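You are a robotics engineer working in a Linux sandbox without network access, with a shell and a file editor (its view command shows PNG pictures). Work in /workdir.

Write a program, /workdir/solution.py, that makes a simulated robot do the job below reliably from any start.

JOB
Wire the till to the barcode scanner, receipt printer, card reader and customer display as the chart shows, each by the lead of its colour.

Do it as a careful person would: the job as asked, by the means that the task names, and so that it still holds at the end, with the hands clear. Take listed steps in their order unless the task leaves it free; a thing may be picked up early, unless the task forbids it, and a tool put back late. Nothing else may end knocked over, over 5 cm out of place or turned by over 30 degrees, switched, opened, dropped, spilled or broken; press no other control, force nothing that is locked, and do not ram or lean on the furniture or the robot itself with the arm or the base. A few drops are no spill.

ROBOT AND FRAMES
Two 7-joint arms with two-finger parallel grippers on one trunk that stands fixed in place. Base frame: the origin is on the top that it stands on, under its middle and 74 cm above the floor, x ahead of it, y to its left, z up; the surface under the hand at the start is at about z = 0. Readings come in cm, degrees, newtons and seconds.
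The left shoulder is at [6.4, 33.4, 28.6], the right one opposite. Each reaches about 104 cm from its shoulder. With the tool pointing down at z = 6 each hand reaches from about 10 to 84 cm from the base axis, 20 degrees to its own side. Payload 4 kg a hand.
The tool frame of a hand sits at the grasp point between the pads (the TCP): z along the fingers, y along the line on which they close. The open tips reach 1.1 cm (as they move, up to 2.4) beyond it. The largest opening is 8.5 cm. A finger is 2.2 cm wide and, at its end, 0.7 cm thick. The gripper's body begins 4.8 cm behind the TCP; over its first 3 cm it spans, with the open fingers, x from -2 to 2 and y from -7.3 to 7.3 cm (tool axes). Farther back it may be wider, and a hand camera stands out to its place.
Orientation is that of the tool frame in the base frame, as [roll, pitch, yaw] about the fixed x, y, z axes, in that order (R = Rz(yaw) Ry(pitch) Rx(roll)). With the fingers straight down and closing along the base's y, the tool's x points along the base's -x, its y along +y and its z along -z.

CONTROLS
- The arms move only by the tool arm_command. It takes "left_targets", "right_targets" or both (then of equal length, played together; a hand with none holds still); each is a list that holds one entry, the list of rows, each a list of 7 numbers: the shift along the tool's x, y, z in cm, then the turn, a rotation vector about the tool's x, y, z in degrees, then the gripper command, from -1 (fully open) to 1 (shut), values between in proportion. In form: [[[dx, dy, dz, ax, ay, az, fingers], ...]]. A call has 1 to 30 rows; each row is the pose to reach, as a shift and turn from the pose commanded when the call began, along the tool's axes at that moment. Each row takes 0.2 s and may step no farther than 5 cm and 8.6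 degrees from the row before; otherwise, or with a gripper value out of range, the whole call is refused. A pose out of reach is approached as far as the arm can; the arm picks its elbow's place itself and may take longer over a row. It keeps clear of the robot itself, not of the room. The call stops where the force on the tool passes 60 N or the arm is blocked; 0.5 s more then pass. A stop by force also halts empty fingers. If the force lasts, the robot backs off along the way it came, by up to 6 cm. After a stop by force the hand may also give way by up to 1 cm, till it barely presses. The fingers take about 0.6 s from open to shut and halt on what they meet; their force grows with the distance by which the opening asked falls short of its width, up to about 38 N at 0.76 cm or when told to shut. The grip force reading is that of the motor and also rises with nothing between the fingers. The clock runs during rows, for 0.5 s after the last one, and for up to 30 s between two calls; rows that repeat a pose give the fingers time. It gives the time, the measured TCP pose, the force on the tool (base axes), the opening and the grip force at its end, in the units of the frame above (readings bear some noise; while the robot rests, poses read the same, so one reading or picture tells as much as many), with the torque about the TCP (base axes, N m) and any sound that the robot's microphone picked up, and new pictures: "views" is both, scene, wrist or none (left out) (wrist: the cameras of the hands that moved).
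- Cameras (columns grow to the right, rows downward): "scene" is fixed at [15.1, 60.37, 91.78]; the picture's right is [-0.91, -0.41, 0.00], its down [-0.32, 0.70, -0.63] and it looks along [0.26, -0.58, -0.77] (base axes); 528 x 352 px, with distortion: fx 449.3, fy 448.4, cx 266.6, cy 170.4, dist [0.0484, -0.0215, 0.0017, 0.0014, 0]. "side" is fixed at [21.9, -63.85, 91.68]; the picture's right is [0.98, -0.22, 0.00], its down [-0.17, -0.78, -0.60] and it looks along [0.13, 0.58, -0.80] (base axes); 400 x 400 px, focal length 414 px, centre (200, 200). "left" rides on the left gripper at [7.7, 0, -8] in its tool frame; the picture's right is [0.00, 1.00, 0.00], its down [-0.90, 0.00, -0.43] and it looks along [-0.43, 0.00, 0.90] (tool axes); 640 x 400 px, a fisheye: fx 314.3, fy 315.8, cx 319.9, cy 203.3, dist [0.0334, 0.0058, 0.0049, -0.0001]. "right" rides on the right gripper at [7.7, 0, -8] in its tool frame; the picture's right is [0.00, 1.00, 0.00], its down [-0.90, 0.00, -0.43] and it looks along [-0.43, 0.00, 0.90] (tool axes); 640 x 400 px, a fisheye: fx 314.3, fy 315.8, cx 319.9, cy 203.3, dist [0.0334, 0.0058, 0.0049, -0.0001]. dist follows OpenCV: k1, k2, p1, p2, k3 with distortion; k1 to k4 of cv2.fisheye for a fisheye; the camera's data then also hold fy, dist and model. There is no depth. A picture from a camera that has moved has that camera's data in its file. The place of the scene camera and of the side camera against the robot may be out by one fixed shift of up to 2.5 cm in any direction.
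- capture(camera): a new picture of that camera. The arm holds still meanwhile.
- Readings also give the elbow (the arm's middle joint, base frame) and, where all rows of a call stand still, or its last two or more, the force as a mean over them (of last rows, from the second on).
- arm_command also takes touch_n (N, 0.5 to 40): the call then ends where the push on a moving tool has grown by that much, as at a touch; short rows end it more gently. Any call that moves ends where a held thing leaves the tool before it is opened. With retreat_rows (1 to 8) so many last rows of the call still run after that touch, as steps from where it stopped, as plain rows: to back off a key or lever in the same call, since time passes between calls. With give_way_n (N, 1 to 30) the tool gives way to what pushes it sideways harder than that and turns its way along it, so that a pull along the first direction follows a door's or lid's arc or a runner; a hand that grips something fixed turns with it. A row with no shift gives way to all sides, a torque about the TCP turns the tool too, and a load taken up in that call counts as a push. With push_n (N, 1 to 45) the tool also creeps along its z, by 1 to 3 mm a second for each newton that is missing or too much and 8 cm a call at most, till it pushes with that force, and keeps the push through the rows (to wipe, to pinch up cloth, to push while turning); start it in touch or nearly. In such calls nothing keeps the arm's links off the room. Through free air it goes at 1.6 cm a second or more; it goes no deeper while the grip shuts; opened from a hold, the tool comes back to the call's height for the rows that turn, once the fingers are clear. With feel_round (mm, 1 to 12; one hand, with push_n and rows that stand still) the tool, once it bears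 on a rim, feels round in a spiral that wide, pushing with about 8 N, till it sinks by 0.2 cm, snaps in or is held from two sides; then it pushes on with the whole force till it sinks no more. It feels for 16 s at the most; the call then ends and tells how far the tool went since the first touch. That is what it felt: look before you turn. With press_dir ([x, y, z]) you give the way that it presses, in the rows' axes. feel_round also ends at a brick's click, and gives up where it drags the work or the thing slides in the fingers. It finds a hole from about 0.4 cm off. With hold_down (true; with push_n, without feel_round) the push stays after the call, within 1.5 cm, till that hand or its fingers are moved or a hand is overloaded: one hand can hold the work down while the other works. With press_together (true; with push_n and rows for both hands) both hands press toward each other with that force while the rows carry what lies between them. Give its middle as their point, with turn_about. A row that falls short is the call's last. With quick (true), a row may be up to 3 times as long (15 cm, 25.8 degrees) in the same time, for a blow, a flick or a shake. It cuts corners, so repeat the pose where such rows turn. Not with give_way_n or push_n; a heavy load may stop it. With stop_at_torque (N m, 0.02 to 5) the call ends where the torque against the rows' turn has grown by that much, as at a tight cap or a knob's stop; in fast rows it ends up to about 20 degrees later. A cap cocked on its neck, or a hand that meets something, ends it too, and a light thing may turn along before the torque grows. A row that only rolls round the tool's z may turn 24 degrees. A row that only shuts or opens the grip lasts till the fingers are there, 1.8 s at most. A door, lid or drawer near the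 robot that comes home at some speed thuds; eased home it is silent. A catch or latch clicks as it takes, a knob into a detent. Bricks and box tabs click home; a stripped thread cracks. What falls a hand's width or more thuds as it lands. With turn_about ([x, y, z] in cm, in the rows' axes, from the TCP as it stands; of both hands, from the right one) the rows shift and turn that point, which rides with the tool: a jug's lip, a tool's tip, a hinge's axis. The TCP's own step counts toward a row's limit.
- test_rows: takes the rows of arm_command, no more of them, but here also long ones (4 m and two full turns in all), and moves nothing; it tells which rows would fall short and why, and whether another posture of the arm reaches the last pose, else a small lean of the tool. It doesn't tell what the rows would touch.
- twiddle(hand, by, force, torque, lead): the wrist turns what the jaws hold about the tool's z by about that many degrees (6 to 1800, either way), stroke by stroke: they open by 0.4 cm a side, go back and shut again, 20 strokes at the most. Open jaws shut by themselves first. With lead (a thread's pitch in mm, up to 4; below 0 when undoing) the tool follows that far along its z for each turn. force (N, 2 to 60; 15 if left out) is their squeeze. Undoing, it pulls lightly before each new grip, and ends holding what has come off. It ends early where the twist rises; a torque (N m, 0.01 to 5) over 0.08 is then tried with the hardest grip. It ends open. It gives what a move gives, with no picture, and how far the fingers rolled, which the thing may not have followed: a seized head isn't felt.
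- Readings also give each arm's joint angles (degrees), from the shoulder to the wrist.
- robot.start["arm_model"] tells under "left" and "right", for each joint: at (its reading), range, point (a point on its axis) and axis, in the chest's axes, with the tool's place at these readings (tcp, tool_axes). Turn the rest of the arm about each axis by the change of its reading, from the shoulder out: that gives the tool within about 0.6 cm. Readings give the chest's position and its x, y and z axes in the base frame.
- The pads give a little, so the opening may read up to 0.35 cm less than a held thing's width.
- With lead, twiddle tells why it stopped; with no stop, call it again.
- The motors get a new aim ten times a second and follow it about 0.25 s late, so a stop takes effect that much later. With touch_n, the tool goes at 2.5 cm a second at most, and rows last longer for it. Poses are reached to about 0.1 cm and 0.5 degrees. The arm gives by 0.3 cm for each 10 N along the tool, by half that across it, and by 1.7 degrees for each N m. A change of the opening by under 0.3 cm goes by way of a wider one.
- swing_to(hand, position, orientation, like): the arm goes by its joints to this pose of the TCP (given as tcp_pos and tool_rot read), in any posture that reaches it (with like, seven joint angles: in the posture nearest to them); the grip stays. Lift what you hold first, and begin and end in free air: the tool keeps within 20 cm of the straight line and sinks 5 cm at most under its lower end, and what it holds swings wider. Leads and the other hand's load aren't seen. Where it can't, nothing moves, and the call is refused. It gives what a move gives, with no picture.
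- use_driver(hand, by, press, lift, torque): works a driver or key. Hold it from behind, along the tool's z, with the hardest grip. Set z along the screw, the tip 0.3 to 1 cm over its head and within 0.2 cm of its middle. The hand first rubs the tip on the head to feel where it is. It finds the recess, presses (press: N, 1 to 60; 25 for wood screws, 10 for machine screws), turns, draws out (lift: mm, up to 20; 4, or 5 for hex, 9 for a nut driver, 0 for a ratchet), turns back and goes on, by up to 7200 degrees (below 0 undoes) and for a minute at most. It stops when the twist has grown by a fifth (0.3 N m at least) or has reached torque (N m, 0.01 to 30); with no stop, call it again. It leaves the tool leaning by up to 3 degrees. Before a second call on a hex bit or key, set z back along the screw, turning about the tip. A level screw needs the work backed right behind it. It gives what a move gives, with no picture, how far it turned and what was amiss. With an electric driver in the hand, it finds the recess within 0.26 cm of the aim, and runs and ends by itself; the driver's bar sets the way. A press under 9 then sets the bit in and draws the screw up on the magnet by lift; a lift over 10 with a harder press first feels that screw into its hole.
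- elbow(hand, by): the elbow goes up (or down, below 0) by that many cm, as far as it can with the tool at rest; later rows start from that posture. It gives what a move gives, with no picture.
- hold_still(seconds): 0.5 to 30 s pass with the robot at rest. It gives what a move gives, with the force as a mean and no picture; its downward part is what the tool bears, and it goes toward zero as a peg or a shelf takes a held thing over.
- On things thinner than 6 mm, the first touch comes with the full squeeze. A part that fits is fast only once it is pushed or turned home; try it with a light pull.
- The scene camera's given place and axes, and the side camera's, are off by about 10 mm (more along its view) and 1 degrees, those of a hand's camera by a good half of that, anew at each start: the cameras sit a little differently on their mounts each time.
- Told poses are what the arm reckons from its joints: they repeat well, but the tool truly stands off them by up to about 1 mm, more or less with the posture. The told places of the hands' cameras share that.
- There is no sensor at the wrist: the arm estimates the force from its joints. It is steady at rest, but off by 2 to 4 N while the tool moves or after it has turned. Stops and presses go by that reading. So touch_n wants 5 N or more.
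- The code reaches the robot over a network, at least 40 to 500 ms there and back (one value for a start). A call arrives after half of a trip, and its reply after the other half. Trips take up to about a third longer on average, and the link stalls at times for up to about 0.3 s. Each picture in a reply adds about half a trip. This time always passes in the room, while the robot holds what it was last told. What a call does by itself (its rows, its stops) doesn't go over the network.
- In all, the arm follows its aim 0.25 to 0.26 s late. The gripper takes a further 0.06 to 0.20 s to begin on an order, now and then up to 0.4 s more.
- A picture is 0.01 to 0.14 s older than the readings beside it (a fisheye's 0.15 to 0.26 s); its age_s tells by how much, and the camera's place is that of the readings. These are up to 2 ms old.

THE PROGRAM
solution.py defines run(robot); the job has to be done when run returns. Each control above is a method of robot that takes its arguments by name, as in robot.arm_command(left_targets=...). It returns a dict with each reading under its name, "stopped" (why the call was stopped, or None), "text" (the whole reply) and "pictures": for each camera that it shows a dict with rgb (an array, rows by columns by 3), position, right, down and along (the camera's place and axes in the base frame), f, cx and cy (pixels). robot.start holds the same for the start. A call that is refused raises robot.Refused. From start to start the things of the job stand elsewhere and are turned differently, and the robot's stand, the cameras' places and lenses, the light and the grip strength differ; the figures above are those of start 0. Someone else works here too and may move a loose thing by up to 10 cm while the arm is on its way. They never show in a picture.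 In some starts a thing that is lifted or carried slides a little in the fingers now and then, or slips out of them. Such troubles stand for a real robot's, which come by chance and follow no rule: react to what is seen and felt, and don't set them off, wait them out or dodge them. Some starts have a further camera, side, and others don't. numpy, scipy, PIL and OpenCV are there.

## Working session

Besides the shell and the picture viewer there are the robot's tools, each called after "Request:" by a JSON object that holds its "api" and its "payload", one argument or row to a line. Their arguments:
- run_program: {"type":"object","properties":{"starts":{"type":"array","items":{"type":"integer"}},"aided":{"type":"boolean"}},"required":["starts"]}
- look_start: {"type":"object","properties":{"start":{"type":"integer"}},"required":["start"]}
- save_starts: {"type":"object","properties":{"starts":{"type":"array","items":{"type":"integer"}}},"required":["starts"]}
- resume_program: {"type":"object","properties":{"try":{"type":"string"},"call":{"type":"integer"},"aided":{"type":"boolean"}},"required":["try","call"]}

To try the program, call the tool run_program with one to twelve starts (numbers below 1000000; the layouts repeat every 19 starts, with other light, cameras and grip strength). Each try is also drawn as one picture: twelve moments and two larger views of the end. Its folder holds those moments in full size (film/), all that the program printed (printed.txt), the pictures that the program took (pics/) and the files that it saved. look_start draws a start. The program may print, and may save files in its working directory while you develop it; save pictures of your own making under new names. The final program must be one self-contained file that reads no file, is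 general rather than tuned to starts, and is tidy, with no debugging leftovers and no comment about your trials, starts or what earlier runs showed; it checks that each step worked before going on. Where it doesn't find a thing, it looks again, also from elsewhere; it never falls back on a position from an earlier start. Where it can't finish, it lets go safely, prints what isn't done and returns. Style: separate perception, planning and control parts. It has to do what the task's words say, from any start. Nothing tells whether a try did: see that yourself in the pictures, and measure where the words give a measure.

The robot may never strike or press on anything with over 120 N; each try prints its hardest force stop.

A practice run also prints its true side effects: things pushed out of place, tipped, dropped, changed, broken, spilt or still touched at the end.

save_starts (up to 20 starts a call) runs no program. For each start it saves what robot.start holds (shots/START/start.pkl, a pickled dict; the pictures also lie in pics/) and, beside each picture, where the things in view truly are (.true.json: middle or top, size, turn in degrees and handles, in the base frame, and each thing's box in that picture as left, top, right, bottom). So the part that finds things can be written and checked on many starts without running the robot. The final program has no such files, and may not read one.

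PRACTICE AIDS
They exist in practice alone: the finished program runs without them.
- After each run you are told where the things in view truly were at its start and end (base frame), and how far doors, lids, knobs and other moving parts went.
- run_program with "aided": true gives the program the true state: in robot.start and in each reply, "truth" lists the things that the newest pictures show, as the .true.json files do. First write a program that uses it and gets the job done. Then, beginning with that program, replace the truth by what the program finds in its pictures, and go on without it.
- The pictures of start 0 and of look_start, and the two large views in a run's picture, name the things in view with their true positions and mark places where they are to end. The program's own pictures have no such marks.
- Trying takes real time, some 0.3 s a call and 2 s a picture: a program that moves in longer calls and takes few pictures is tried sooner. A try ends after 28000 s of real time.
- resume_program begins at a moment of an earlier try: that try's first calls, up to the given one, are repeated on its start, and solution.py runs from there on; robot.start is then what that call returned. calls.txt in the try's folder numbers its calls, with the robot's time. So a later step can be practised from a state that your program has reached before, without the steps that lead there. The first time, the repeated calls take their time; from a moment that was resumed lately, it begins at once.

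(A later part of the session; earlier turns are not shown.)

```bash
cd /workdir; cat src/i_job.py src/z_debug.py
```

```text
# ======================================================================================
# Control: the job
# ======================================================================================

MOST_STEPS = 60
MOST_SINK, MOST_PITCH = 0.6, 6.0        # how far a plug may have slipped in the fingers and still go in


@dataclass
class Load:
    """What a hand holds: the plug and the grasp as they were on the desk, and the plug in the tool frame."""
    arm: Arm
    plug: Plug
    grasp: Grasp
    in_hand: Pose


class Wiring:
    def __init__(self, robot):
        self.rig, self.bench = Rig(robot), Bench()
        self.failures = Counter()
        self.load = None

    # ---- finding things ----

    def first_look(self, arm):
        """Looks over the hand's half of the desk, and finds the camera's place from the fingers."""
        shots = [(self.rig.robot.start["pictures"][arm.hand], arm.pose)]
        for place in ((30.0, 22.0, 24.0), (26.0, 26.0, 20.0), (30.0, 18.0, 30.0)):
            arm.travel(tool_pose(on_side(arm.hand, place), 0.0, 8.0))
            shots.insert(0, (arm.picture(), arm.pose))
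            arm.camera = calibrate_camera(shots)
            if arm.camera is not None:
                return View(shots[0][0], arm.camera, arm.opening)
        raise Setback(f"the {arm.hand} camera doesn't show its fingers clearly")

    def survey(self):
        """Finds the eight sockets, and reads their labels from close by to see which belong together."""
        bench, looked = self.bench, []

        def look_from(*poses):
            view = self.rig.look_from(*poses)
            print("survey view", poses[0].p.round(), len(bench.sockets), view is not None)
            if view is not None:
                bench.note_sockets(view)

        for arm in sorted(self.rig.arms.values(), key=lambda arm: abs(arm.pose.p[1])):
            view = self.first_look(arm)
            bench.note_sockets(view)
            bench.note_plugs(view)
        for back, margin in ((6.0, 0.6), (4.0, 0.4), (3.0, 0.2)):
            while not bench.row() and len(looked) < 16:
                looked.append(next_row_view(bench, looked))
                look_from(looked[-1])
            for socket in bench.lookalikes():
                look_from(*(socket_view_pose(socket, 0.0, back, 6.0 + back, lean) for lean in (25.0, 12.0)))
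            if bench.work_out_wiring(margin):
                return
        raise Setback("the sockets and their labels weren't all found")

    def search(self, colours):
        """Looks over the desk until a plug of one of the colours is found, at last a doubtful one."""
        bench, views = self.bench, []

        def found():
            return any(plug.colour in colours for plug in bench.plugs)

        for pose in search_poses(bench):
            view = None if found() else self.rig.look_from(pose)
            if view is not None:
                print("search", colours, pose.p.round())
                bench.note_plugs(view)
                views.append(view)
        for view in views:
            if not found():
                bench.note_plugs(view, lenient=True)
        for colour in () if found() else sorted(colours):
            bench.suppose_plug(views, colour)

    def look_again(self, plug, view):
        """The plug as the view shows it; None if it is no longer there."""
        if view is not None:
            self.bench.note_plugs(view)
        same = (seen for seen in self.bench.plugs if seen.colour == plug.colour and seen.view is view
                and np.linalg.norm(seen.pose.p - plug.pose.p) < 2.5
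                and abs(wrap(seen.pose.heading - plug.pose.heading)) < 25.0)
        seen = min(same, key=lambda seen: np.linalg.norm(seen.pose.p - plug.pose.p), default=None)
        if seen is None:
            self.bench.plugs = [other for other in self.bench.plugs if other is not plug]
            self.bench.missed.append(plug)
            print("  stale", [(p.pose.p.round(1), round(p.pose.heading), round(p.score, 2)) for p in self.bench.plugs if p.colour == plug.colour])
        return seen

    def check_port(self, port, view):
        """Reopens a port if the view shows that its plug isn't home."""
        socket = self.bench.ports[port]
        if view is not None and shows(view, Plug(port[0], seated_pose(socket))):
            gap = seating_gap(view, socket, port[0])
            print("  check", port, gap and round(gap, 2))
            if gap is None and self.bench.refresh(port, view):
                self.bench.filled.discard(port)
            return gap is not None and gap < 0.65
        return False

    def check_ports(self):
        """Looks at all plugged ports; gives those that weren't seen to hold their plug."""
        unsure = set(self.bench.filled)
        for port, aside in product(sorted(unsure, key=lambda port: self.bench.ports[port].p[1]), (0.0, 8.0, -8.0)):
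            if port in unsure & self.bench.filled:
                view = self.rig.look_from(socket_view_pose(self.bench.ports[port], aside, 6.0, 20.0, -8.0))
                unsure = {other for other in unsure if not self.check_port(other, view)}
        return unsure

    # ---- taking a plug and laying it down ----

    def grip(self, arm, plug, grasp):
        """Shuts the fingers in the grasp, and checks by their width that they hold something."""
        self.bench.tried.append(grasp.frame.p)
        arm.close_on(grasp.tool, grasp.opening)
        print("  grip", plug.pose.step_to(grasp.frame).round(1)[[0, 1, 5]], round(grasp.opening, 2), round(grasp.crowding, 2), "width", arm.opening)
        if arm.opening < 0.1:
            raise Setback(f"the fingers missed the {plug.colour} lead")
        self.load = Load(arm, plug, grasp, square_in_hand(arm.pose, plug))

    def lift(self):
        arm, plug = self.load.arm, self.load.plug
        self.bench.tried.pop()
        self.bench.forget(plug)
        arm.reach(arm.pose.shifted(lift_off(plug, self.load.grasp)), step=0.8, rest=0)
        arm.reach(at_height(arm.pose, LIFT_HEIGHT), rest=0)

    def ungrip(self):
        """Leaves the gripped plug where it lies, with the hand close above it."""
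        arm, self.load = self.load.arm, None
        arm.release()
        arm.rise(CLOSE_HEIGHT)

    def regrip(self, views):
        """Takes a plug that lies on its edge anew, with the hand rolled."""
        arm, plug = self.load.arm, self.load.plug
        roll = 0.0 if plug.shape.round else roll_of(views, plug)
        print("  roll", roll)
        if abs(roll) < 8.0:
            self.load = None
        else:
            self.rig.arms[other_hand(arm.hand)].park()
            grasp = rolled_grasp(self.bench, arm, plug, roll)
            if grasp is not None:
                self.ungrip()
                self.grip(arm, replace(plug, pose=at_height(plug.pose, rolled(plug, roll).pose.p[2])), grasp)
                if arm.holds(grasp.width):
                    return
            self.bench.forget(plug)
        raise Setback(f"the fingers don't hold the {plug.colour} plug by its sides")

    def hand_over(self, plan):
        """Passes the load to the other hand."""
        giver, plug, taker = self.load.arm, self.load.plug, self.rig.arms[plan.taker.hand]
        hold = handover_grasps(plug)[1]
        giver.carry([plan.offer], then=backed(plan.offer, 12.0))
        giver.reach(plan.offer)
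        taker.travel(plan.taker.route[0], plan.taker.joints)
        try:
            taker.close_on(plan.take, hold.opening)
            print("  taken", taker.opening, giver.opening, taker.reading("contact_force"), giver.reading("contact_force"), plan.take.step_to(taker.pose).round(2))
            if not taker.holds(hold.width):
                raise Setback(f"the {taker.hand} hand didn't get hold of the {plug.colour} plug")
            self.load = Load(taker, plug, hold, square_in_hand(hold.tool, plug))
        finally:
            idle = giver if self.load.arm is taker else taker
            idle.release()
            idle.move(backed(idle.pose, 12.0), step=1.0, rest=0)
            idle.park()

    def turn_over(self, socket):
        """Gets a plug that lies on its narrow side into a hand the right way round."""
        arm, plug = self.load.arm, self.load.plug
        plan = plan_handover(self.bench, plug, socket, self.rig.joints)
        print("  handover", plan and (plan.giver.hand, plan.offer.p.round(), round(plan.giver.cost, 1), round(plan.taker.cost, 1)))
        if plan is None:
            self.lift()
            self.put_away(margin=14.0)
            raise Setback(f"there was no room to turn the {plug.colour} plug over")
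        self.ungrip()
        plug = fit_on_side([arm.look()], plug)
        giver, grasp = self.rig.take(plan.giver), handover_grasps(plug)[0]
        self.grip(giver, plug, grasp)
        if not giver.holds(grasp.width):
            self.load = None
            raise Setback(f"the {plug.colour} plug no longer lies on its side")
        self.lift()
        self.hand_over(plan)

    def pick(self, arm, plug, grasp, socket):
        """Lifts the plug by its narrow sides after a closer look; the fingers' width tells how it lies."""
        arm.reach(at_height(grasp.tool, CLOSE_HEIGHT), opening=grasp.opening)
        views = [plug.view, arm.look()]
        seen = fit_on_desk(views[1:], plug)
        if seen.score < DOUBTFUL or np.linalg.norm(seen.pose.p - plug.pose.p) > 0.8:
            self.bench.note_plugs(views[1])
            raise Setback(f"the {plug.colour} plug has moved")
        both = fit_on_desk(views, seen)
        across = plug.pose.step_to(both.pose) * (0.3, 1, 0, 0, 0, 1)
        plug = replace(plug, pose=plug.pose.nudged(across))
        self.grip(arm, plug, direct_grasp(self.bench, views, plug) or grasp)
        if not plug.shape.round and arm.holds(plug.shape.height):
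            return self.turn_over(socket)
        if not arm.holds(grasp.width):
            self.regrip(views)
        self.lift()

    def set_down(self, tool, plug):
        """Lowers the load to the tool's pose or until it touches, and notes where the plug should now lie."""
        arm, self.load = self.load.arm, None
        arm.move(tool.shifted(0.1 * UP), step=0.6, touch_n=8.0)
        arm.release()
        arm.move(backed(arm.pose, APPROACH), rest=0)
        if plug is not None:
            self.bench.plugs.append(replace(plug, twin=None, score=SURE + 0.1))

    def put_away(self, margin=7.0):
        """Lays the load down on a clear spot near the hand, if it can by the margin away from the appliances."""
        arm = self.load.arm
        arm.rise()
        laying = plan_laying(self.bench, arm.look(), self.load, margin)
        if laying is None:
            raise Setback(f"there is no clear spot for the {self.load.plug.colour} plug")
        route, there = laying
        print("  put away", there.pose.p.round(1))
        for pose in route[:-1]:
            arm.reach(pose, rest=0)
        self.set_down(route[-1], there)

    def let_go(self):
        """Lays down whatever a hand still holds, and lifts both hands clear."""
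        if self.load is not None and self.load.arm.opening > 0.15:
            with suppress(Setback):
                self.put_away()
        self.load = None
        for arm in self.rig.arms.values():
            if arm.asked_opening == 0.0:
                if arm.opening > 0.15 and arm.pose.p[2] > 3.5:
                    arm.move(at_height(arm.pose, 2.7), step=1.0, touch_n=8.0)
                arm.release()
            arm.rise()

    def rake(self, arm, start, end):
        self.bench.tried.append(start.p)
        arm.reach(start.shifted(2.5 * UP), opening=0.0, step=3.0)
        arm.move(start, step=0.4, touch_n=6.0)
        arm.move(at_height(end, min(arm.pose.p[2], end.p[2] + 0.3)), step=0.6, touch_n=15.0)
        arm.move(arm.pose.shifted(0.4 * (start.p - end.p) / np.linalg.norm(start.p - end.p)), rest=0)
        arm.move(at_height(arm.pose, 8.0), opening=0.5, rest=0)

    def shift(self, move, plug, result):
        """Carries out a manoeuvre on the plug, which is then expected at the result."""
        print("  shift" if move.grasp else "  rake", round(move.cost, 2), move.route[0].p.round(1), move.route[-1].p.round(1), move.task.hand, round(plug.score, 2))
        arm = self.rig.take(move.task)
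        if move.grasp is None:
            self.rake(arm, *move.route)
            self.bench.forget(plug)
            self.bench.plugs.append(result)
        else:
            self.grip(arm, plug, move.grasp)
            self.bench.forget(plug)
            if not all(arm.move(pose, step=1.0, rest=0, touch_n=12.0) for pose in move.route[1:-1]):
                self.set_down(at_height(arm.pose, move.route[-1].p[2]), None)
                raise Setback(f"the {plug.colour} lead is caught")
            self.set_down(move.route[-1], result)

    def free(self, plug, port):
        """Moves a plug that can't be taken to its socket from where it lies."""
        move = plan_manoeuvre(self.bench, plug, self.bench.ports[port], self.rig.joints)
        if move is None:
            self.bench.forget(plug)
            raise Setback(f"there is no way to get at the {plug.colour} plug")
        self.shift(move, plug, move.result)

    def dig_out(self, plug, view):
        """Draws a lead by its cable from under what hides its plug, and looks for that plug there."""
        move = plan_tug(self.bench, view, plug.colour, plug.pose.p, self.rig.joints)
        if move is None:
            raise Setback(f"there is no way to uncover the {plug.colour} plug")
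        self.shift(move, plug, None)
        view = self.rig.look_from(*overhead_poses(replace(move.result, pose=at_height(move.grasp.frame, 0.5))))
        if view is not None:
            self.bench.note_plugs(view)

    def clear_socket(self, socket):
        """Draws away any cable that hangs before a socket."""
        for _ in range(3):
            view = self.rig.look_from(socket_view_pose(socket, 0.0, 5.0, 20.0, -8.0))
            colour = view and cable_before(view, socket)
            print("  before socket", colour)
            move = colour and plan_tug(self.bench, view, colour, socket.p, self.rig.joints)
            if move is None:
                return
            self.shift(move, Plug(colour, level_pose(socket.p, 0.0)), None)

    # ---- plugging in ----

    def sight_socket(self, port):
        """Carries the plug to where the hand sees its socket, and measures that anew."""
        arm = self.load.arm
        side = np.copysign(7.0, seated_pose(self.bench.ports[port]).local(arm.pose.p)[1])
        for aside, back, height in ((side, 7.0, TRAVEL_HEIGHT), (-side, 7.0, TRAVEL_HEIGHT), (side, 14.0, 22.0)):
            socket = self.bench.ports[port]
            arm.carry([socket_view_pose(socket, y, back, height) for y in (aside, -aside, 0.0)],
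                      then=seated_pose(socket) @ self.load.in_hand.inverse())
            ok = self.bench.refresh(port, arm.look())
            print("  sight", ok, socket.p.round(2), round(socket.heading, 1), self.bench.ports[port].p.round(2), round(self.bench.ports[port].heading, 1))
            if ok:
                return

    def line_up(self, socket):
        """Brings the plug before the socket, and from there measures the hole and how the plug sits."""
        load, arm, plug = self.load, self.load.arm, self.load.plug
        arm.reach(seated_pose(socket, 3.5).shifted(6.0 * UP) @ load.in_hand.inverse(), step=3.0, rest=0)
        front = seated_pose(socket, plug.shape.tip + 1.4) @ load.in_hand.inverse()
        arm.reach(front.nudged([0.0, 0.3 * arm.camera.true.p[1], 0.0, 0.0, 0.0, 0.0]), step=1.0, touch_n=15.0)
        view = arm.look()
        slip = slip_of(view, replace(plug, pose=load.in_hand)) if arm.holds(load.grasp.width) else None
        print("  slip", slip and np.round(slip, 2), arm.opening)
        if slip is None or abs(slip[0]) > MOST_SINK or abs(slip[1]) > MOST_PITCH:
            raise Setback(f"the {plug.colour} plug has slipped in the fingers")
        load.in_hand = load.in_hand.shifted((slip[0] - np.clip(slip[0], -0.06, 0.06)) * UP)
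        seen = measure_between_fingers(view, socket, replace(plug, pose=view.tool @ load.in_hand))
        print("  line up", seen and seated_pose(socket).step_to(seated_pose(seen)).round(2))
        if seen is None:
            raise Setback(f"the {plug.colour} plug's socket isn't where it was")
        return seen

    def sweep(self, socket):
        """Comes down close before the socket, to press any cable that hangs there out of the way."""
        tip = socket.shape.tip
        for short, z in ((tip + 1.4, 2.4), (tip + 0.3, 2.4), (tip + 0.3, -1.1), (tip + 0.3, 0.0)):
            pose = seated_pose(socket, short).shifted(z * UP) @ self.load.in_hand.inverse()
            self.load.arm.move(pose, step=0.6, touch_n=8.0)

    def push_home(self, socket):
        """Pushes the plug in until it snaps; a loose device first slides back against the rail."""
        arm, in_hand, tip = self.load.arm, self.load.in_hand, socket.shape.tip
        heard, way = len(self.rig.sounds), arm.pose.R.T @ ahead(socket.heading)
        for short, step in ((tip + 0.3, 0.5), (tip - 0.3, 0.2)):
            arm.move(seated_pose(socket, short) @ in_hand.inverse(), step=step)
        pushes = [{"push_n": 20.0}] * 2 + [{"push_n": 24.0, "feel_round": 4.0}, {"push_n": 26.0}]
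        while pushes and seated_pose(socket).local((arm.pose @ in_hand).p)[0] < 3.5:
            before = arm.pose
            arm.move(rest=8, press_dir=way.tolist(), **pushes[0])
            print("  push", pushes[0], seated_pose(socket).step_to(arm.pose @ in_hand).round(2), arm.reading("contact_force"), self.rig.sounds[-1])
            if any("snap" in sound for sound in self.rig.sounds[heard:]):
                return True
            if (arm.pose.p - before.p) @ ahead(socket.heading) < 0.5:
                pushes.pop(0)
        return False

    def plug_in(self, port):
        bench, arm = self.bench, self.load.arm
        for again in (False, True):
            self.sight_socket(port)
            socket = self.line_up(bench.ports[port])
            if again:
                self.sweep(socket)
            if self.push_home(socket):
                break
            arm.move(arm.pose.shifted(-4.0 * ahead(socket.heading)), step=0.6)
            arm.rise(LIFT_HEIGHT)
        else:
            self.let_go()
            if port[1] == TILL:
                self.clear_socket(socket)
            raise Setback(f"the {port[0]} plug didn't go home in the {port[1]}")
        if port[1] == DEVICE:
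            slid = (arm.pose @ self.load.in_hand).p - seated_pose(socket).p
            bench.ports[port] = replace(socket, p=socket.p + slid * (1, 1, 0))
        bench.filled.add(port)
        self.load = None
        arm.release()
        arm.move(arm.pose.shifted(6.0 * UP - 0.8 * ahead(socket.heading)), rest=0)
        arm.move(socket_view_pose(socket, 0.0, 9.0, 22.0, -8.0), step=4.0, rest=0)
        view = arm.look()
        self.check_port(port, view)
        bench.note_plugs(view)

    # ---- the whole ----

    def connect(self, plug, port):
        """One step toward having this plug in this port."""
        task = assign(plugging_route(plug, self.bench.ports[port]), self.rig.joints)
        print(port, plug.pose.p.round(1), round(plug.pose.heading), round(plug.score, 2), task and (task.hand, round(task.cost, 1)))
        arm = task and self.rig.take(task)
        view = arm.look() if arm else self.rig.look_from(*overhead_poses(plug))
        seen = self.look_again(plug, view)
        grasp = arm and seen and direct_grasp(self.bench, [view], seen)
        if grasp is not None:
            self.pick(arm, seen, grasp, self.bench.ports[port])
            self.plug_in(port)
        elif seen is not None:
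            self.free(seen, port)
        elif view is not None and self.bench.buried(plug):
            self.dig_out(plug, view)

    def step(self):
        """Goes on with the port that suits best; a lead that is half done comes first."""
        bench = self.bench
        wanted = {colour for colour, _ in bench.open_ports()}
        half_done = {colour for colour in wanted if len(bench.open_ports(colour)) == 1 and not self.failures[colour]}
        self.search(half_done or wanted)
        tasks = [(plug, port) for plug in bench.plugs for port in bench.open_ports(plug.colour)]
        self.failures.update(half_done - {plug.colour for plug in bench.plugs})
        if not tasks:
            self.failures["search"] += 1
            raise Setback("no loose plug is in sight")
        plug, port = min(tasks, key=lambda t: task_cost(bench, *t, self.rig.joints) + 3.0 * self.failures[t[1]])
        try:
            self.connect(plug, port)
        except Setback:
            self.failures[port] += 1
            raise

    def work(self):
        """Does the job; gives the ports that aren't known to hold their plug."""
        self.survey()
        for port, s in self.bench.ports.items():
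            print(port, s.p.round(2), round(s.heading, 1), round(s.error, 2))
        for _ in range(MOST_STEPS):
            try:
                if self.bench.open_ports():
                    self.step()
                else:
                    unsure = self.check_ports()
                    if not self.bench.open_ports():
                        return sorted(unsure)
            except Setback as setback:
                print("  SETBACK", setback)
                self.let_go()
                if self.failures["search"] > 1:
                    break
        return self.bench.open_ports()


def run(robot):
    job = Wiring(robot)
    try:
        missing = [f"the {colour} lead isn't seen to be home in the {end}" for colour, end in job.work()]
    except Setback as setback:
        missing = [str(setback)]
    with suppress(Setback):
        job.let_go()
    print("Not done: " + "; ".join(missing) if missing else "All four leads are plugged in at both ends.")


import pickle as _pk, time as _t, traceback as _tb
_run = run
class _Spy:
    def __init__(s, r):
        s.r = r; s.start = r.start; s.Refused = r.Refused; s.log = [s.slim(r.start, 'start', {})]
    def slim(s, rep, name, kw):
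        d = {k: v for k, v in rep.items() if k != 'pictures'}
        d['pictures'] = {h: {k: v for k, v in p.items() if k != 'rgb'} for h, p in (rep.get('pictures') or {}).items()}
        d['call'] = (name, kw); d['wall'] = _t.time()
        return d
    def __getattr__(s, name):
        def f(**kw):
            rep = getattr(s.r, name)(**kw); s.log.append(s.slim(rep, name, kw))
            if rep.get('heard') or rep['stopped']: _print(f'      #{len(s.log)-1}', name, rep.get('heard'), rep['stopped'])
            return rep
        return f
_STATE = None
def _restore(job):
    S = _STATE; A = np.array
    for h, (pic, told, true, desk) in S['cams'].items():
        arm = job.rig.arms[h]
        arm.camera = Camera(Lens(pic), Pose(A(told[0]), A(told[1])), Pose(A(true[0]), A(true[1])), A(desk))
        arm.asked_opening = max(arm.opening, 2.5)
    for port, (p, heading) in S['ports'].items():
        job.bench.ports[port] = Socket(A(p), heading, SHAPES[port[0]], 0.1, np.zeros(2))
    job.bench.filled = set(S['filled'])
    job.let_go()
_print = print
_spy = None
def print(*a): _print(f'#{len(_spy.log)-1}', *a)
def run(robot):
    global _spy
    np.set_printoptions(suppress=True, linewidth=200)
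    _spy = _Spy(robot); t0 = _t.time()
    try:
        if _STATE: Wiring.survey = _restore
        _run(_spy)
    except Exception:
        _print(_tb.format_exc())
    _print('wall', round(_t.time() - t0), 'cpu', round(_t.process_time()), 'sim', _spy.log[-1]['time'], 'calls', len(_spy.log), 'pics', sum(len(r['pictures']) for r in _spy.log))
    _pk.dump(_spy.log, open('slim.pkl', 'wb'))
```

```bash
cd /workdir; cat src/g_grasps.py
```

```text
# ======================================================================================
# Planning: grasps
# ======================================================================================

TRAVEL_HEIGHT, LIFT_HEIGHT, CLOSE_HEIGHT = 18.0, 12.0, 8.5      # of the TCP; the last is for a close look
APPROACH = 3.3                                  # the fingers go the last stretch to a grasp along themselves
STATIONS = (-0.35, -0.1, -0.7, -1.0, -1.3)      # of the pads along a plug that is to be plugged in
FOOT_ROOM = 18.0                                # no plug is laid down nearer to the robot's axis
CROWDED = 0.12                                  # cm2 of other things that a grasp may disregard


@dataclass
class Grasp:
    """Where the pads close: a level frame on the desk, with x along what they grip."""
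    frame: Pose
    width: float
    opening: float
    crowding: float = 0.0
    tilt: tuple = (0.0, 0.0)    # the hand's roll about that x, and its lean toward it

    @property
    def on_body(self):
        return self.width > 2 * BOOT[1]

    @property
    def tool(self):
        """The tips reach nearly to the desk, but pass over any cables that lie beside a plug's body."""
        if any(self.tilt):
            tips = self.frame.nudged([0.0, 0.0, 0.65 * self.width, *self.tilt, 0.0])
            tool = tips @ tool_pose(finger_reach(self.width) * UP, 0.0)
            lowest = tool.carry(hand_outline(self.opening))[:, 2].min()
            return backed(tool, (lowest - 0.1) / tool.R[2, 2])
        gap = 0.07 if not self.on_body else 0.2 if self.crowding < CROWDED else min(0.5, self.width / 3)
        return tool_pose(self.frame.p + (finger_reach(self.width) + gap) * UP, self.frame.heading)


def footprint(plug, along=0.0):
    return level_pose(plug.pose.p * (1, 1, 0) + along * ahead(plug.pose.heading), plug.pose.heading)


def body_grasps(plug, stations=STATIONS):
    """The grasps by which a plug can be plugged in, the best first."""
    width = plug.shape.width
    return [Grasp(footprint(plug, station), width, width + slack) for slack in (1.6, 1.1, 0.75) for station in stations]


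def handling_grasps(plug, cable):
    """All grasps by which a plug can be moved about, the best first: its body, its boot, its cable."""
    rear = [Grasp(frame, 2 * CABLE_RADIUS, opening) for frame in cable for opening in (2.4, 1.6)]
    return body_grasps(plug) + rear[:4] + body_grasps(plug, (0.6, 1.2, 1.8, -1.8)) + rear[4:]


def tugging_grasps(view, colour, point):
    """Grasps on those stretches of a cable that run toward a point, the nearest first."""
    ways = [(spot.local(point)[:2], spot) for spot in cable_spots(view, colour)]
    toward = sorted(((x + 2.0 * abs(y), spot) for (x, y), spot in ways if 4.5 < x < 18.0 and abs(y) < 0.7 * x),
                    key=lambda way: way[0])
    return [Grasp(spot, 2 * CABLE_RADIUS, opening) for _, spot in toward for opening in (2.4, 2.0, 1.6)]


@cache
def hand_outline(opening):
    """Points on the edges of the fingers, the gripper's body and its camera, in the tool frame."""
    half, tip = opening / 2, finger_reach(opening)
    z, x, y = np.array([(-24.0, 4.6, 4.6), (-9.5, 4.0, 4.6), (-9.0, 2.0, 6.7), (-7.2, 2.0, max(6.7, half + 3.0)),
                        (tip - 5.1, 1.9, half + 3.15), (tip - 4.3, 1.4, half + 2.8), (tip - 3.3, 1.1, half + 1.5),
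                        (tip, 1.1, half + 0.75)]).T
    zs = np.r_[np.arange(z[0], -9.0, 2.0), np.arange(-9.0, tip, 0.5), tip]
    body = [np.column_stack([a * np.interp(zs, z, x), b * np.interp(zs, z, y), zs])
            for a, b in grid([-1, 1], [-1, -0.5, 0, 0.5, 1])]
    return np.concatenate(body + [grid([5.0, 7.5, 10.0], [-2.3, 0.0, 2.3], [-12.0, -9.0, -6.5])])


def room(bench, tools, opening):
    """How clear of the appliances and the seated plugs the hand stays in all of these poses."""
    return bench.clearance(np.concatenate([tool.carry(hand_outline(opening)) for tool in tools]))


def cornered(bench, plug):
    return not any(room(bench, [grasp.tool], grasp.opening) > 0.25 for grasp in body_grasps(plug))


def neighbours(bench, plug):
    """Points all over the other loose plugs."""
    points = [np.zeros((0, 3))]
    for other in bench.plugs:
        if other.colour != plug.colour or not overlapping(other, plug):
            body, boot, tip = plug_parts(other.shape)
            points.append(other.pose.carry(np.concatenate([body, body * (0.3, 1.0, 1.0), boot, tip])))
    return np.concatenate(points)


def any_within(points, frame, half_length, half_width):
    return bool(np.any(np.all(np.abs(frame.local(points)[:, :2]) < (half_length, half_width), axis=1)))


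def taken_area(views, frame, xs, ys, ignored=None, fine=True):
    """How much of a patch of desk no view shows to be clear; the ignored colour counts as clear."""
    dx, dy, zs = (0.2, 0.12, np.arange(0.15, 2.6, 0.3)) if fine else (0.3, 0.3, (0.2, 0.7))
    points = frame.carry(grid(np.arange(*xs, dx), np.arange(*ys, dy), zs))
    taken = np.ones(len(points), bool)
    for view in views:
        uv = view.project(points)
        thing = remap(view.things, uv) > 0.5
        if ignored is not None:
            thing &= remap(view.near_colour[ignored], uv) < 0.15
        taken &= thing | (remap(view.free, uv) < 0.99)
    return taken.reshape(-1, len(zs)).any(axis=1).sum() * dx * dy


def crowding(views, grasp, colour):
    """The area of things where the fingers come down, and of other leads where they close."""
    half, xs = grasp.opening / 2, (-PAD_HALF - 0.2, PAD_HALF + 0.21)
    inner = min(grasp.width / 2 + 0.25, half - 0.1) if grasp.on_body else 0.0
    return sum(taken_area(views, grasp.frame, xs, sorted(side * np.array(ys)), ignored)
               for side in (-1, 1) for ys, ignored in (((half - 0.05, half + 0.9), None), ((inner, half), colour)))


def rated(bench, views, plug, grasps):
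    """Those of the grasps for which the hand has room, each with its cost."""
    others, across = neighbours(bench, plug), plug.pose.carry(grid(crossings(views[0], plug), [0.0], [0.0]))
    for rank, grasp in enumerate(grasps):
        if room(bench, [grasp.tool], grasp.opening) > 0.25:
            grasp = replace(grasp, crowding=crowding(views, grasp, plug.colour))
            barred = (any_within(others, grasp.frame, PAD_HALF + 0.1, grasp.opening / 2 + 0.9)
                      or any_within(across, grasp.frame, PAD_HALF + 0.2, 1.0))
            yield (0.005 * rank + (0.3 if grasp.on_body else 1.0) * max(grasp.crowding - CROWDED, 0.0)
                   + 2.0 * barred + bench.tries(grasp.frame.p)), grasp


def direct_grasp(bench, views, plug):
    """The best grasp for plugging in; None if the plug has to be moved first."""
    cost, grasp = min(rated(bench, views, plug, body_grasps(plug)), key=lambda r: r[0], default=(np.inf, None))
    return grasp if cost < 0.7 and plug.score > SURE else None


def picking_way(grasp):
    return [backed(grasp.tool, APPROACH), grasp.tool, at_height(grasp.tool, LIFT_HEIGHT)]


def square_in_hand(tool, plug):
    """The plug in the tool's frame once the pads have centred it and turned it square to them."""
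    x, _, z = tool.local(plug.pose.p)
    return Pose(np.array([x, 0.0, z]), turn([0.0, 180.0, 0.0]))


def rolled_grasp(bench, arm, plug, roll):
    """A grasp square to the sides of a plug that lies on its edge; None if the hand can't take one."""
    width = plug.shape.width
    for station in STATIONS if abs(roll) < 65.0 else ():
        grasp = Grasp(footprint(plug, station), width, width + 0.6, tilt=(np.clip(roll + 8.0 * np.sign(roll), -38, 38), 0))
        way = through(at_height(arm.pose, CLOSE_HEIGHT), *picking_way(grasp))
        if room(bench, way, grasp.opening) > 0.2 and np.isfinite(plan_postures(arm.hand, way, start=arm.joints)[1]):
            return grasp
    return None


def trails(plug, grasp):
    """Whether the grasp is so far back on the cable that the plug hangs loose from it."""
    return np.linalg.norm(grasp.frame.p - plug.pose.p) > 4.0


def lift_off(plug, grasp):
    """The tool's first step off the desk; it draws back where the plug trails, or a lead lies on its front."""
    draw = trails(plug, grasp) or np.any(crossings(plug.view, plug) > plug.pose.local(grasp.frame.p)[0])
    return -3.0 * draw * ahead(grasp.frame.heading) + 1.2 * UP


# ======================================================================================
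# Planning: routes, and the order of work
# ======================================================================================

def overhead_poses(plug):
    """The hand at travel height with its camera nearly straight above the plug, first in line with it."""
    return [tool_pose(footprint(plug).p + 4.0 * ahead(heading) + TRAVEL_HEIGHT * UP, heading)
            for heading in plug.pose.heading + np.array([0.0, 90.0, -90.0, 180.0])]


def socket_view_pose(socket, aside=0.0, back=7.0, height=TRAVEL_HEIGHT, lean=0.0):
    """The hand before and above the socket, which it sees below its fingers."""
    spot = socket.p * (1, 1, 0) - back * ahead(socket.heading) + aside * leftward(socket.heading)
    return tool_pose(spot + height * UP, socket.heading, lean)


def next_row_view(bench, looked):
    """From where to look next along the row of appliances, as far as its line is known."""
    if not bench.sockets:
        return tool_pose((28.0, 0.0, 24.0), 35.0 * (len(looked) % 3 - 1), 10.0)
    best = min(bench.sockets, key=lambda s: s.error)
    row = replace(best, heading=float(np.median([s.heading for s in bench.sockets])))
    good = [seated_pose(row).local(s.p)[1] for s in bench.sockets if s.error < 0.12]
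    known = [seated_pose(row).local(s.p)[1] for s in bench.sockets]
    before = [seated_pose(row).local(pose.p)[1] for pose in looked]

    def need(aside):
        unseen = min([abs(aside - y) for y in good] + [12.0])
        beyond = max(aside - max(known), min(known) - aside, 0.0)
        return unseen - 0.7 * max(beyond - 10.0, 0.0) - sum(max(14.0 - abs(aside - y), 0.0) for y in before)

    return socket_view_pose(row, max(np.arange(-90.0, 91.0, 2.0), key=need), back=9.0, lean=15.0)


def till_front(bench):
    """A socket that stands for the middle of the till's front."""
    sockets = [bench.ports[colour, TILL] for colour in COLOURS]
    return replace(sockets[0], p=np.mean([socket.p for socket in sockets], axis=0))


def search_poses(bench):
    """Places from which to look down on the desk before the row, the likeliest first."""
    places = ((0, 10), (22, 10), (-22, 10), (10, 24), (-10, 24), (42, 10), (-42, 10), (30, 26), (-30, 26))
    return [socket_view_pose(till_front(bench), aside, back, 24.0, -12.0) for aside, back in places]


def plugging_route(plug, socket):
    """The tool's way from above the plug, down to it and on to the socket."""
    tool = body_grasps(plug)[0].tool
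    home = seated_pose(socket) @ plug.pose.inverse() @ tool
    return through(overhead_poses(plug)[0], tool, at_height(tool, LIFT_HEIGHT), socket_view_pose(socket), home)


def task_cost(bench, plug, port, now):
    """How little it suits to put this plug into this port next."""
    socket, colour = bench.ports[port], plug.colour
    seat, task = seated_pose(socket), assign(plugging_route(plug, socket), now)
    cost = 0.1 * min(task.cost if task else np.inf, 40.0) + 0.05 * np.linalg.norm(plug.pose.p - socket.p)
    cost += 4.0 if cornered(bench, plug) else 1.5 * (direct_grasp(bench, [plug.view], plug) is None)
    cost += 2.0 * (plug.score <= SURE) - 10.0 * (len(bench.open_ports(colour)) == 1)
    filled = [bench.ports[c, end].p for c, end in bench.filled if end == TILL]
    cost += 1.5 * (min((np.linalg.norm(p - bench.ports[colour, TILL].p) for p in filled), default=0.0) > 8.0)
    far_end = bench.ports[colour, DEVICE if port[1] == TILL else TILL]
    for other in bench.plugs:
        x, y, _ = seat.local(other.pose.p)
        if other.colour != colour:
            cost += np.exp(-(y / 3.0) ** 2 - (x / 12.0) ** 2)
        elif other is not plug:
            cost += 1.0 * (plug.pose.local(other.pose.p)[1] * seat.local(far_end.p)[1] < 0.0)
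            cost -= 2.5 * (bench.clearance(other.pose.p[None], False) < 7.0)
    return cost


# ======================================================================================
# Planning: moving a plug to where it can be taken
# ======================================================================================

@dataclass
class Manoeuvre:
    """A plug moved on the desk, in a grasp or, with none, raked by the shut fingers."""
    cost: float
    task: Assignment
    route: list
    grasp: Grasp
    result: Plug


def frames_round(frame, trailing):
    """Level frames near one; for a plug that trails behind its cable, only those that draw it back."""
    ways = ([(180.0 + bend, bend) for bend in range(-60, 61, 20)] if trailing
            else product(range(0, 360, 30), (0.0, -35.0, 35.0)))
    return [frame.nudged([*distance * ahead(bearing), 0.0, 0.0, twist])
            for (bearing, twist), distance in product(ways, (4.0, 6.0, 8.0, 11.0, 14.0))]


def frames_before_till(bench):
    """Level frames all over the desk before the till, facing it."""
    front = till_front(bench)
    middle = level_pose(front.p * (1, 1, 0), front.heading)
    return [middle.nudged([x, y, 0, 0, 0, 0]) for x, y in grid(np.arange(-25.0, -8.0, 3.0), np.arange(-30.0, 31.0, 3.0))]


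def clear_spots(bench, views, plug, grasp, frames, origin, margin=7.0):
    """Where the grasp could lay the plug down, the clearest and nearest to origin first: (grasp, plug) there."""
    others, spots = neighbours(bench, plug), []
    for frame in frames:
        grip, there = replace(grasp, frame=frame), replace(plug, pose=frame @ grasp.frame.inverse() @ plug.pose)
        if (bench.before_row(there.pose.p) and bench.within_lead(plug.colour, frame.p)
                and min(np.linalg.norm(there.pose.p), np.linalg.norm(frame.p) + 3.0) > FOOT_ROOM
                and room(bench, [grip.tool], grasp.opening) > 0.8 and room(bench, [body_grasps(there)[0].tool], 3.3) > 2.0):
            way = origin.step_to(frame)
            cost = (taken_area(views, footprint(there), (-2.6, 2.8), (-2.4, 2.5), plug.colour, fine=False)
                    + taken_area(views, frame, (-1.4, 1.5), (-1.5, 1.6), plug.colour, fine=False)
                    + 0.3 * taken_area(views, footprint(there), (-1.8, 1.2), (-2.4, 2.5), fine=False)
                    + 6.0 * any_within(others, footprint(there), 3.5, 3.2) + 2.0 * bench.tries(there.pose.p)
                    + 0.03 * margin * max(margin - bench.clearance(there.pose.p[None], False), 0.0)
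                    + 0.12 * np.linalg.norm(way[:3]) + 0.008 * abs(way[5]))
            spots.append((cost, grip, there))
    return [spot[1:] for spot in sorted(spots, key=lambda spot: spot[0])]


def plan_shift(bench, plug, grasps, socket, now):
    """The best way to lift a plug to where it can be taken to its socket, or to draw it clear by its cable."""
    views = [plug.view]
    grasps = sorted(rated(bench, views, plug, grasps), key=lambda r: r[0])
    reachable = (r for r in grasps if assign(through(at_height(r[1].tool, TRAVEL_HEIGHT), r[1].tool), now))
    for cost, grasp in islice(reachable, 6):
        trailing = trails(plug, grasp)
        for frames in [frames_round(grasp.frame, trailing)] + [frames_before_till(bench)] * (not trailing):
            spots = clear_spots(bench, views, plug, grasp, frames, grasp.frame)
            useful = (spot for spot in spots[:60] if trailing or assign(plugging_route(spot[1], socket), now))
            for grip, there in islice(useful, 8):
                route, lift = [grasp.tool, grasp.tool.shifted(lift_off(plug, grasp))], 2.0 * UP
                if not trailing:
                    lift = np.clip(0.35 * np.linalg.norm(grip.frame.p - grasp.frame.p), 3.0, 10.0) * UP
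                    route.append(route[-1].shifted(lift - UP))
                route += [grip.tool.shifted(lift), grip.tool]
                task = assign(through(at_height(route[0], TRAVEL_HEIGHT), *route), now)
                if task is not None and room(bench, through(*route, pace=2.0), grasp.width) > 0.2:
                    return Manoeuvre(cost, task, route, grasp, there)
    return None


def plan_rake(bench, plug, now):
    """The best way to scrape a plug away from a front with the shut fingers; None if there is none."""
    socket = min(bench.ports.values(), key=lambda s: np.linalg.norm(s.p - plug.pose.p))
    inward, options = ahead(socket.heading), []
    pull = -np.clip(8.0 - bench.clearance(plug.pose.p[None], False), 3.0, 7.0) * inward
    spots = [(footprint(plug, x).p, r) for x, r in ((0.0, plug.shape.width / 2), (-2.5, BOOT[2]), (1.8, 0.5))]
    spots += [(frame.p, CABLE_RADIUS) for frame in trace_cable(plug.view, plug)[1:12:2]]
    for (rank, (spot, radius)), short in product(enumerate(spots), np.arange(0.0, 1.6, 0.15)):
        tips = spot + (radius + PAD_HALF + 0.25 - short) * inward + 0.3 * UP
        start = tool_pose(tips, socket.heading, 10.0).nudged([0, 0, -finger_reach(0.0), 0, 0, 0])
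        if room(bench, line(start.shifted(-0.1 * pull), start.shifted(pull), pace=1.0), 0.0) > 0.15:
            swept = taken_area([plug.view], level_pose(spot, socket.heading), (-4.0, 2.8), (-1.0, 1.0), plug.colour)
            options.append((0.3 + 0.6 * short + 0.04 * rank + 0.05 * swept + bench.tries(start.p), start))
    for cost, start in sorted(options, key=lambda option: option[0])[:6]:
        route = [start, start.shifted(pull)]
        task = assign(through(at_height(start, TRAVEL_HEIGHT), *route), now)
        if task is not None:
            return Manoeuvre(cost, task, route, None, replace(plug, pose=plug.pose.shifted(0.7 * pull)))
    return None


def plan_manoeuvre(bench, plug, socket, now):
    options = [plan_shift(bench, plug, handling_grasps(plug, trace_cable(plug.view, plug)), socket, now),
               plan_rake(bench, plug, now) if cornered(bench, plug) else None]
    best = min(filter(None, options), key=lambda manoeuvre: manoeuvre.cost, default=None)
    return best or plan_tug(bench, plug.view, plug.colour, plug.pose.p, now)


def plan_tug(bench, view, colour, point, now):
    """The best way to draw a lead by its cable away from a point; None if there is none."""
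    there = Plug(colour, level_pose(point * (1, 1, 0), 0.0), view=view)
    return plan_shift(bench, there, tugging_grasps(view, colour, point), None, now)


def plan_laying(bench, view, load, margin):
    """The tool's way to a clear spot near the hand on which to lay its load, and the plug there."""
    arm = load.arm
    below = level_pose(arm.pose.p * (1, 1, 0), tool_heading(arm.pose))
    for frames in [below] + frames_round(below, False), frames_before_till(bench):
        for grip, there in clear_spots(bench, [view], load.plug, load.grasp, frames, below, margin)[:40]:
            route = [at_height(grip.tool, TRAVEL_HEIGHT), grip.tool.shifted(2.5 * UP), grip.tool]
            way = through(arm.pose, *route)
            if room(bench, way, grip.opening) > 0.5 and np.isfinite(plan_postures(arm.hand, way, start=arm.joints)[1]):
                return route, there
    return None


# ======================================================================================
# Planning: turning over a plug that lies on its narrow side
# ======================================================================================

@dataclass
class Handover:
    """The hands meet in the air, a quarter turn apart about the plug: the giver at offer, the taker at take."""
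    giver: Assignment
    offer: Pose
    taker: Assignment
    take: Pose


def handover_grasps(plug):
    """The giver's grasp, which leans out over the plug's tip, and the taker's as it would be on the desk."""
    width, height = plug.shape.width, plug.shape.height
    return (Grasp(footprint(plug, 1.2), height, height + 1.4, tilt=(0.0, 25.0)),
            Grasp(footprint(plug, -1.0), width, width + 1.2))


def plan_handover(bench, plug, socket, now):
    """The best way to pass the plug to a hand that can take it to the socket; None if there is none."""
    (grasp, hold), options = handover_grasps(plug), []
    down = [at_height(grasp.tool, TRAVEL_HEIGHT), *picking_way(grasp)]
    held = plug.pose.inverse() @ hold.tool
    places = grid((24.0, 30.0, 36.0), np.arange(-20.0, 21.0, 10.0), (-30.0, 0.0, 30.0))
    for (giver, taker), (x, y, heading) in product(permutations(HANDS), places):
        meeting = level_pose((x, y, 15.0), heading).nudged([0.0, 0.0, 0.0, -45.0 * SIDE[taker], 0.0, 0.0])
        offer, take = meeting @ rolled(plug, -90.0 * SIDE[taker]).pose.inverse() @ grasp.tool, meeting @ held
        if (bench.within_lead(plug.colour, meeting.p) and room(bench, down, grasp.opening) > 0.25
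                and room(bench, [offer, take], hold.opening) > 3.0):
            giving = assign(through(*down, offer, backed(offer, 12.0)), {giver: now[giver]})
            taking = giving and assign(through(backed(take, 12.0), take, socket_view_pose(socket),
                                               seated_pose(socket) @ held), {taker: now[taker]})
            if taking is not None:
                cost = giving.cost + taking.cost + 0.1 * np.linalg.norm(meeting.p - plug.pose.p)
                options.append((cost, Handover(giving, offer, taking, take)))
    return min(options, key=lambda option: option[0])[1] if options else None
```

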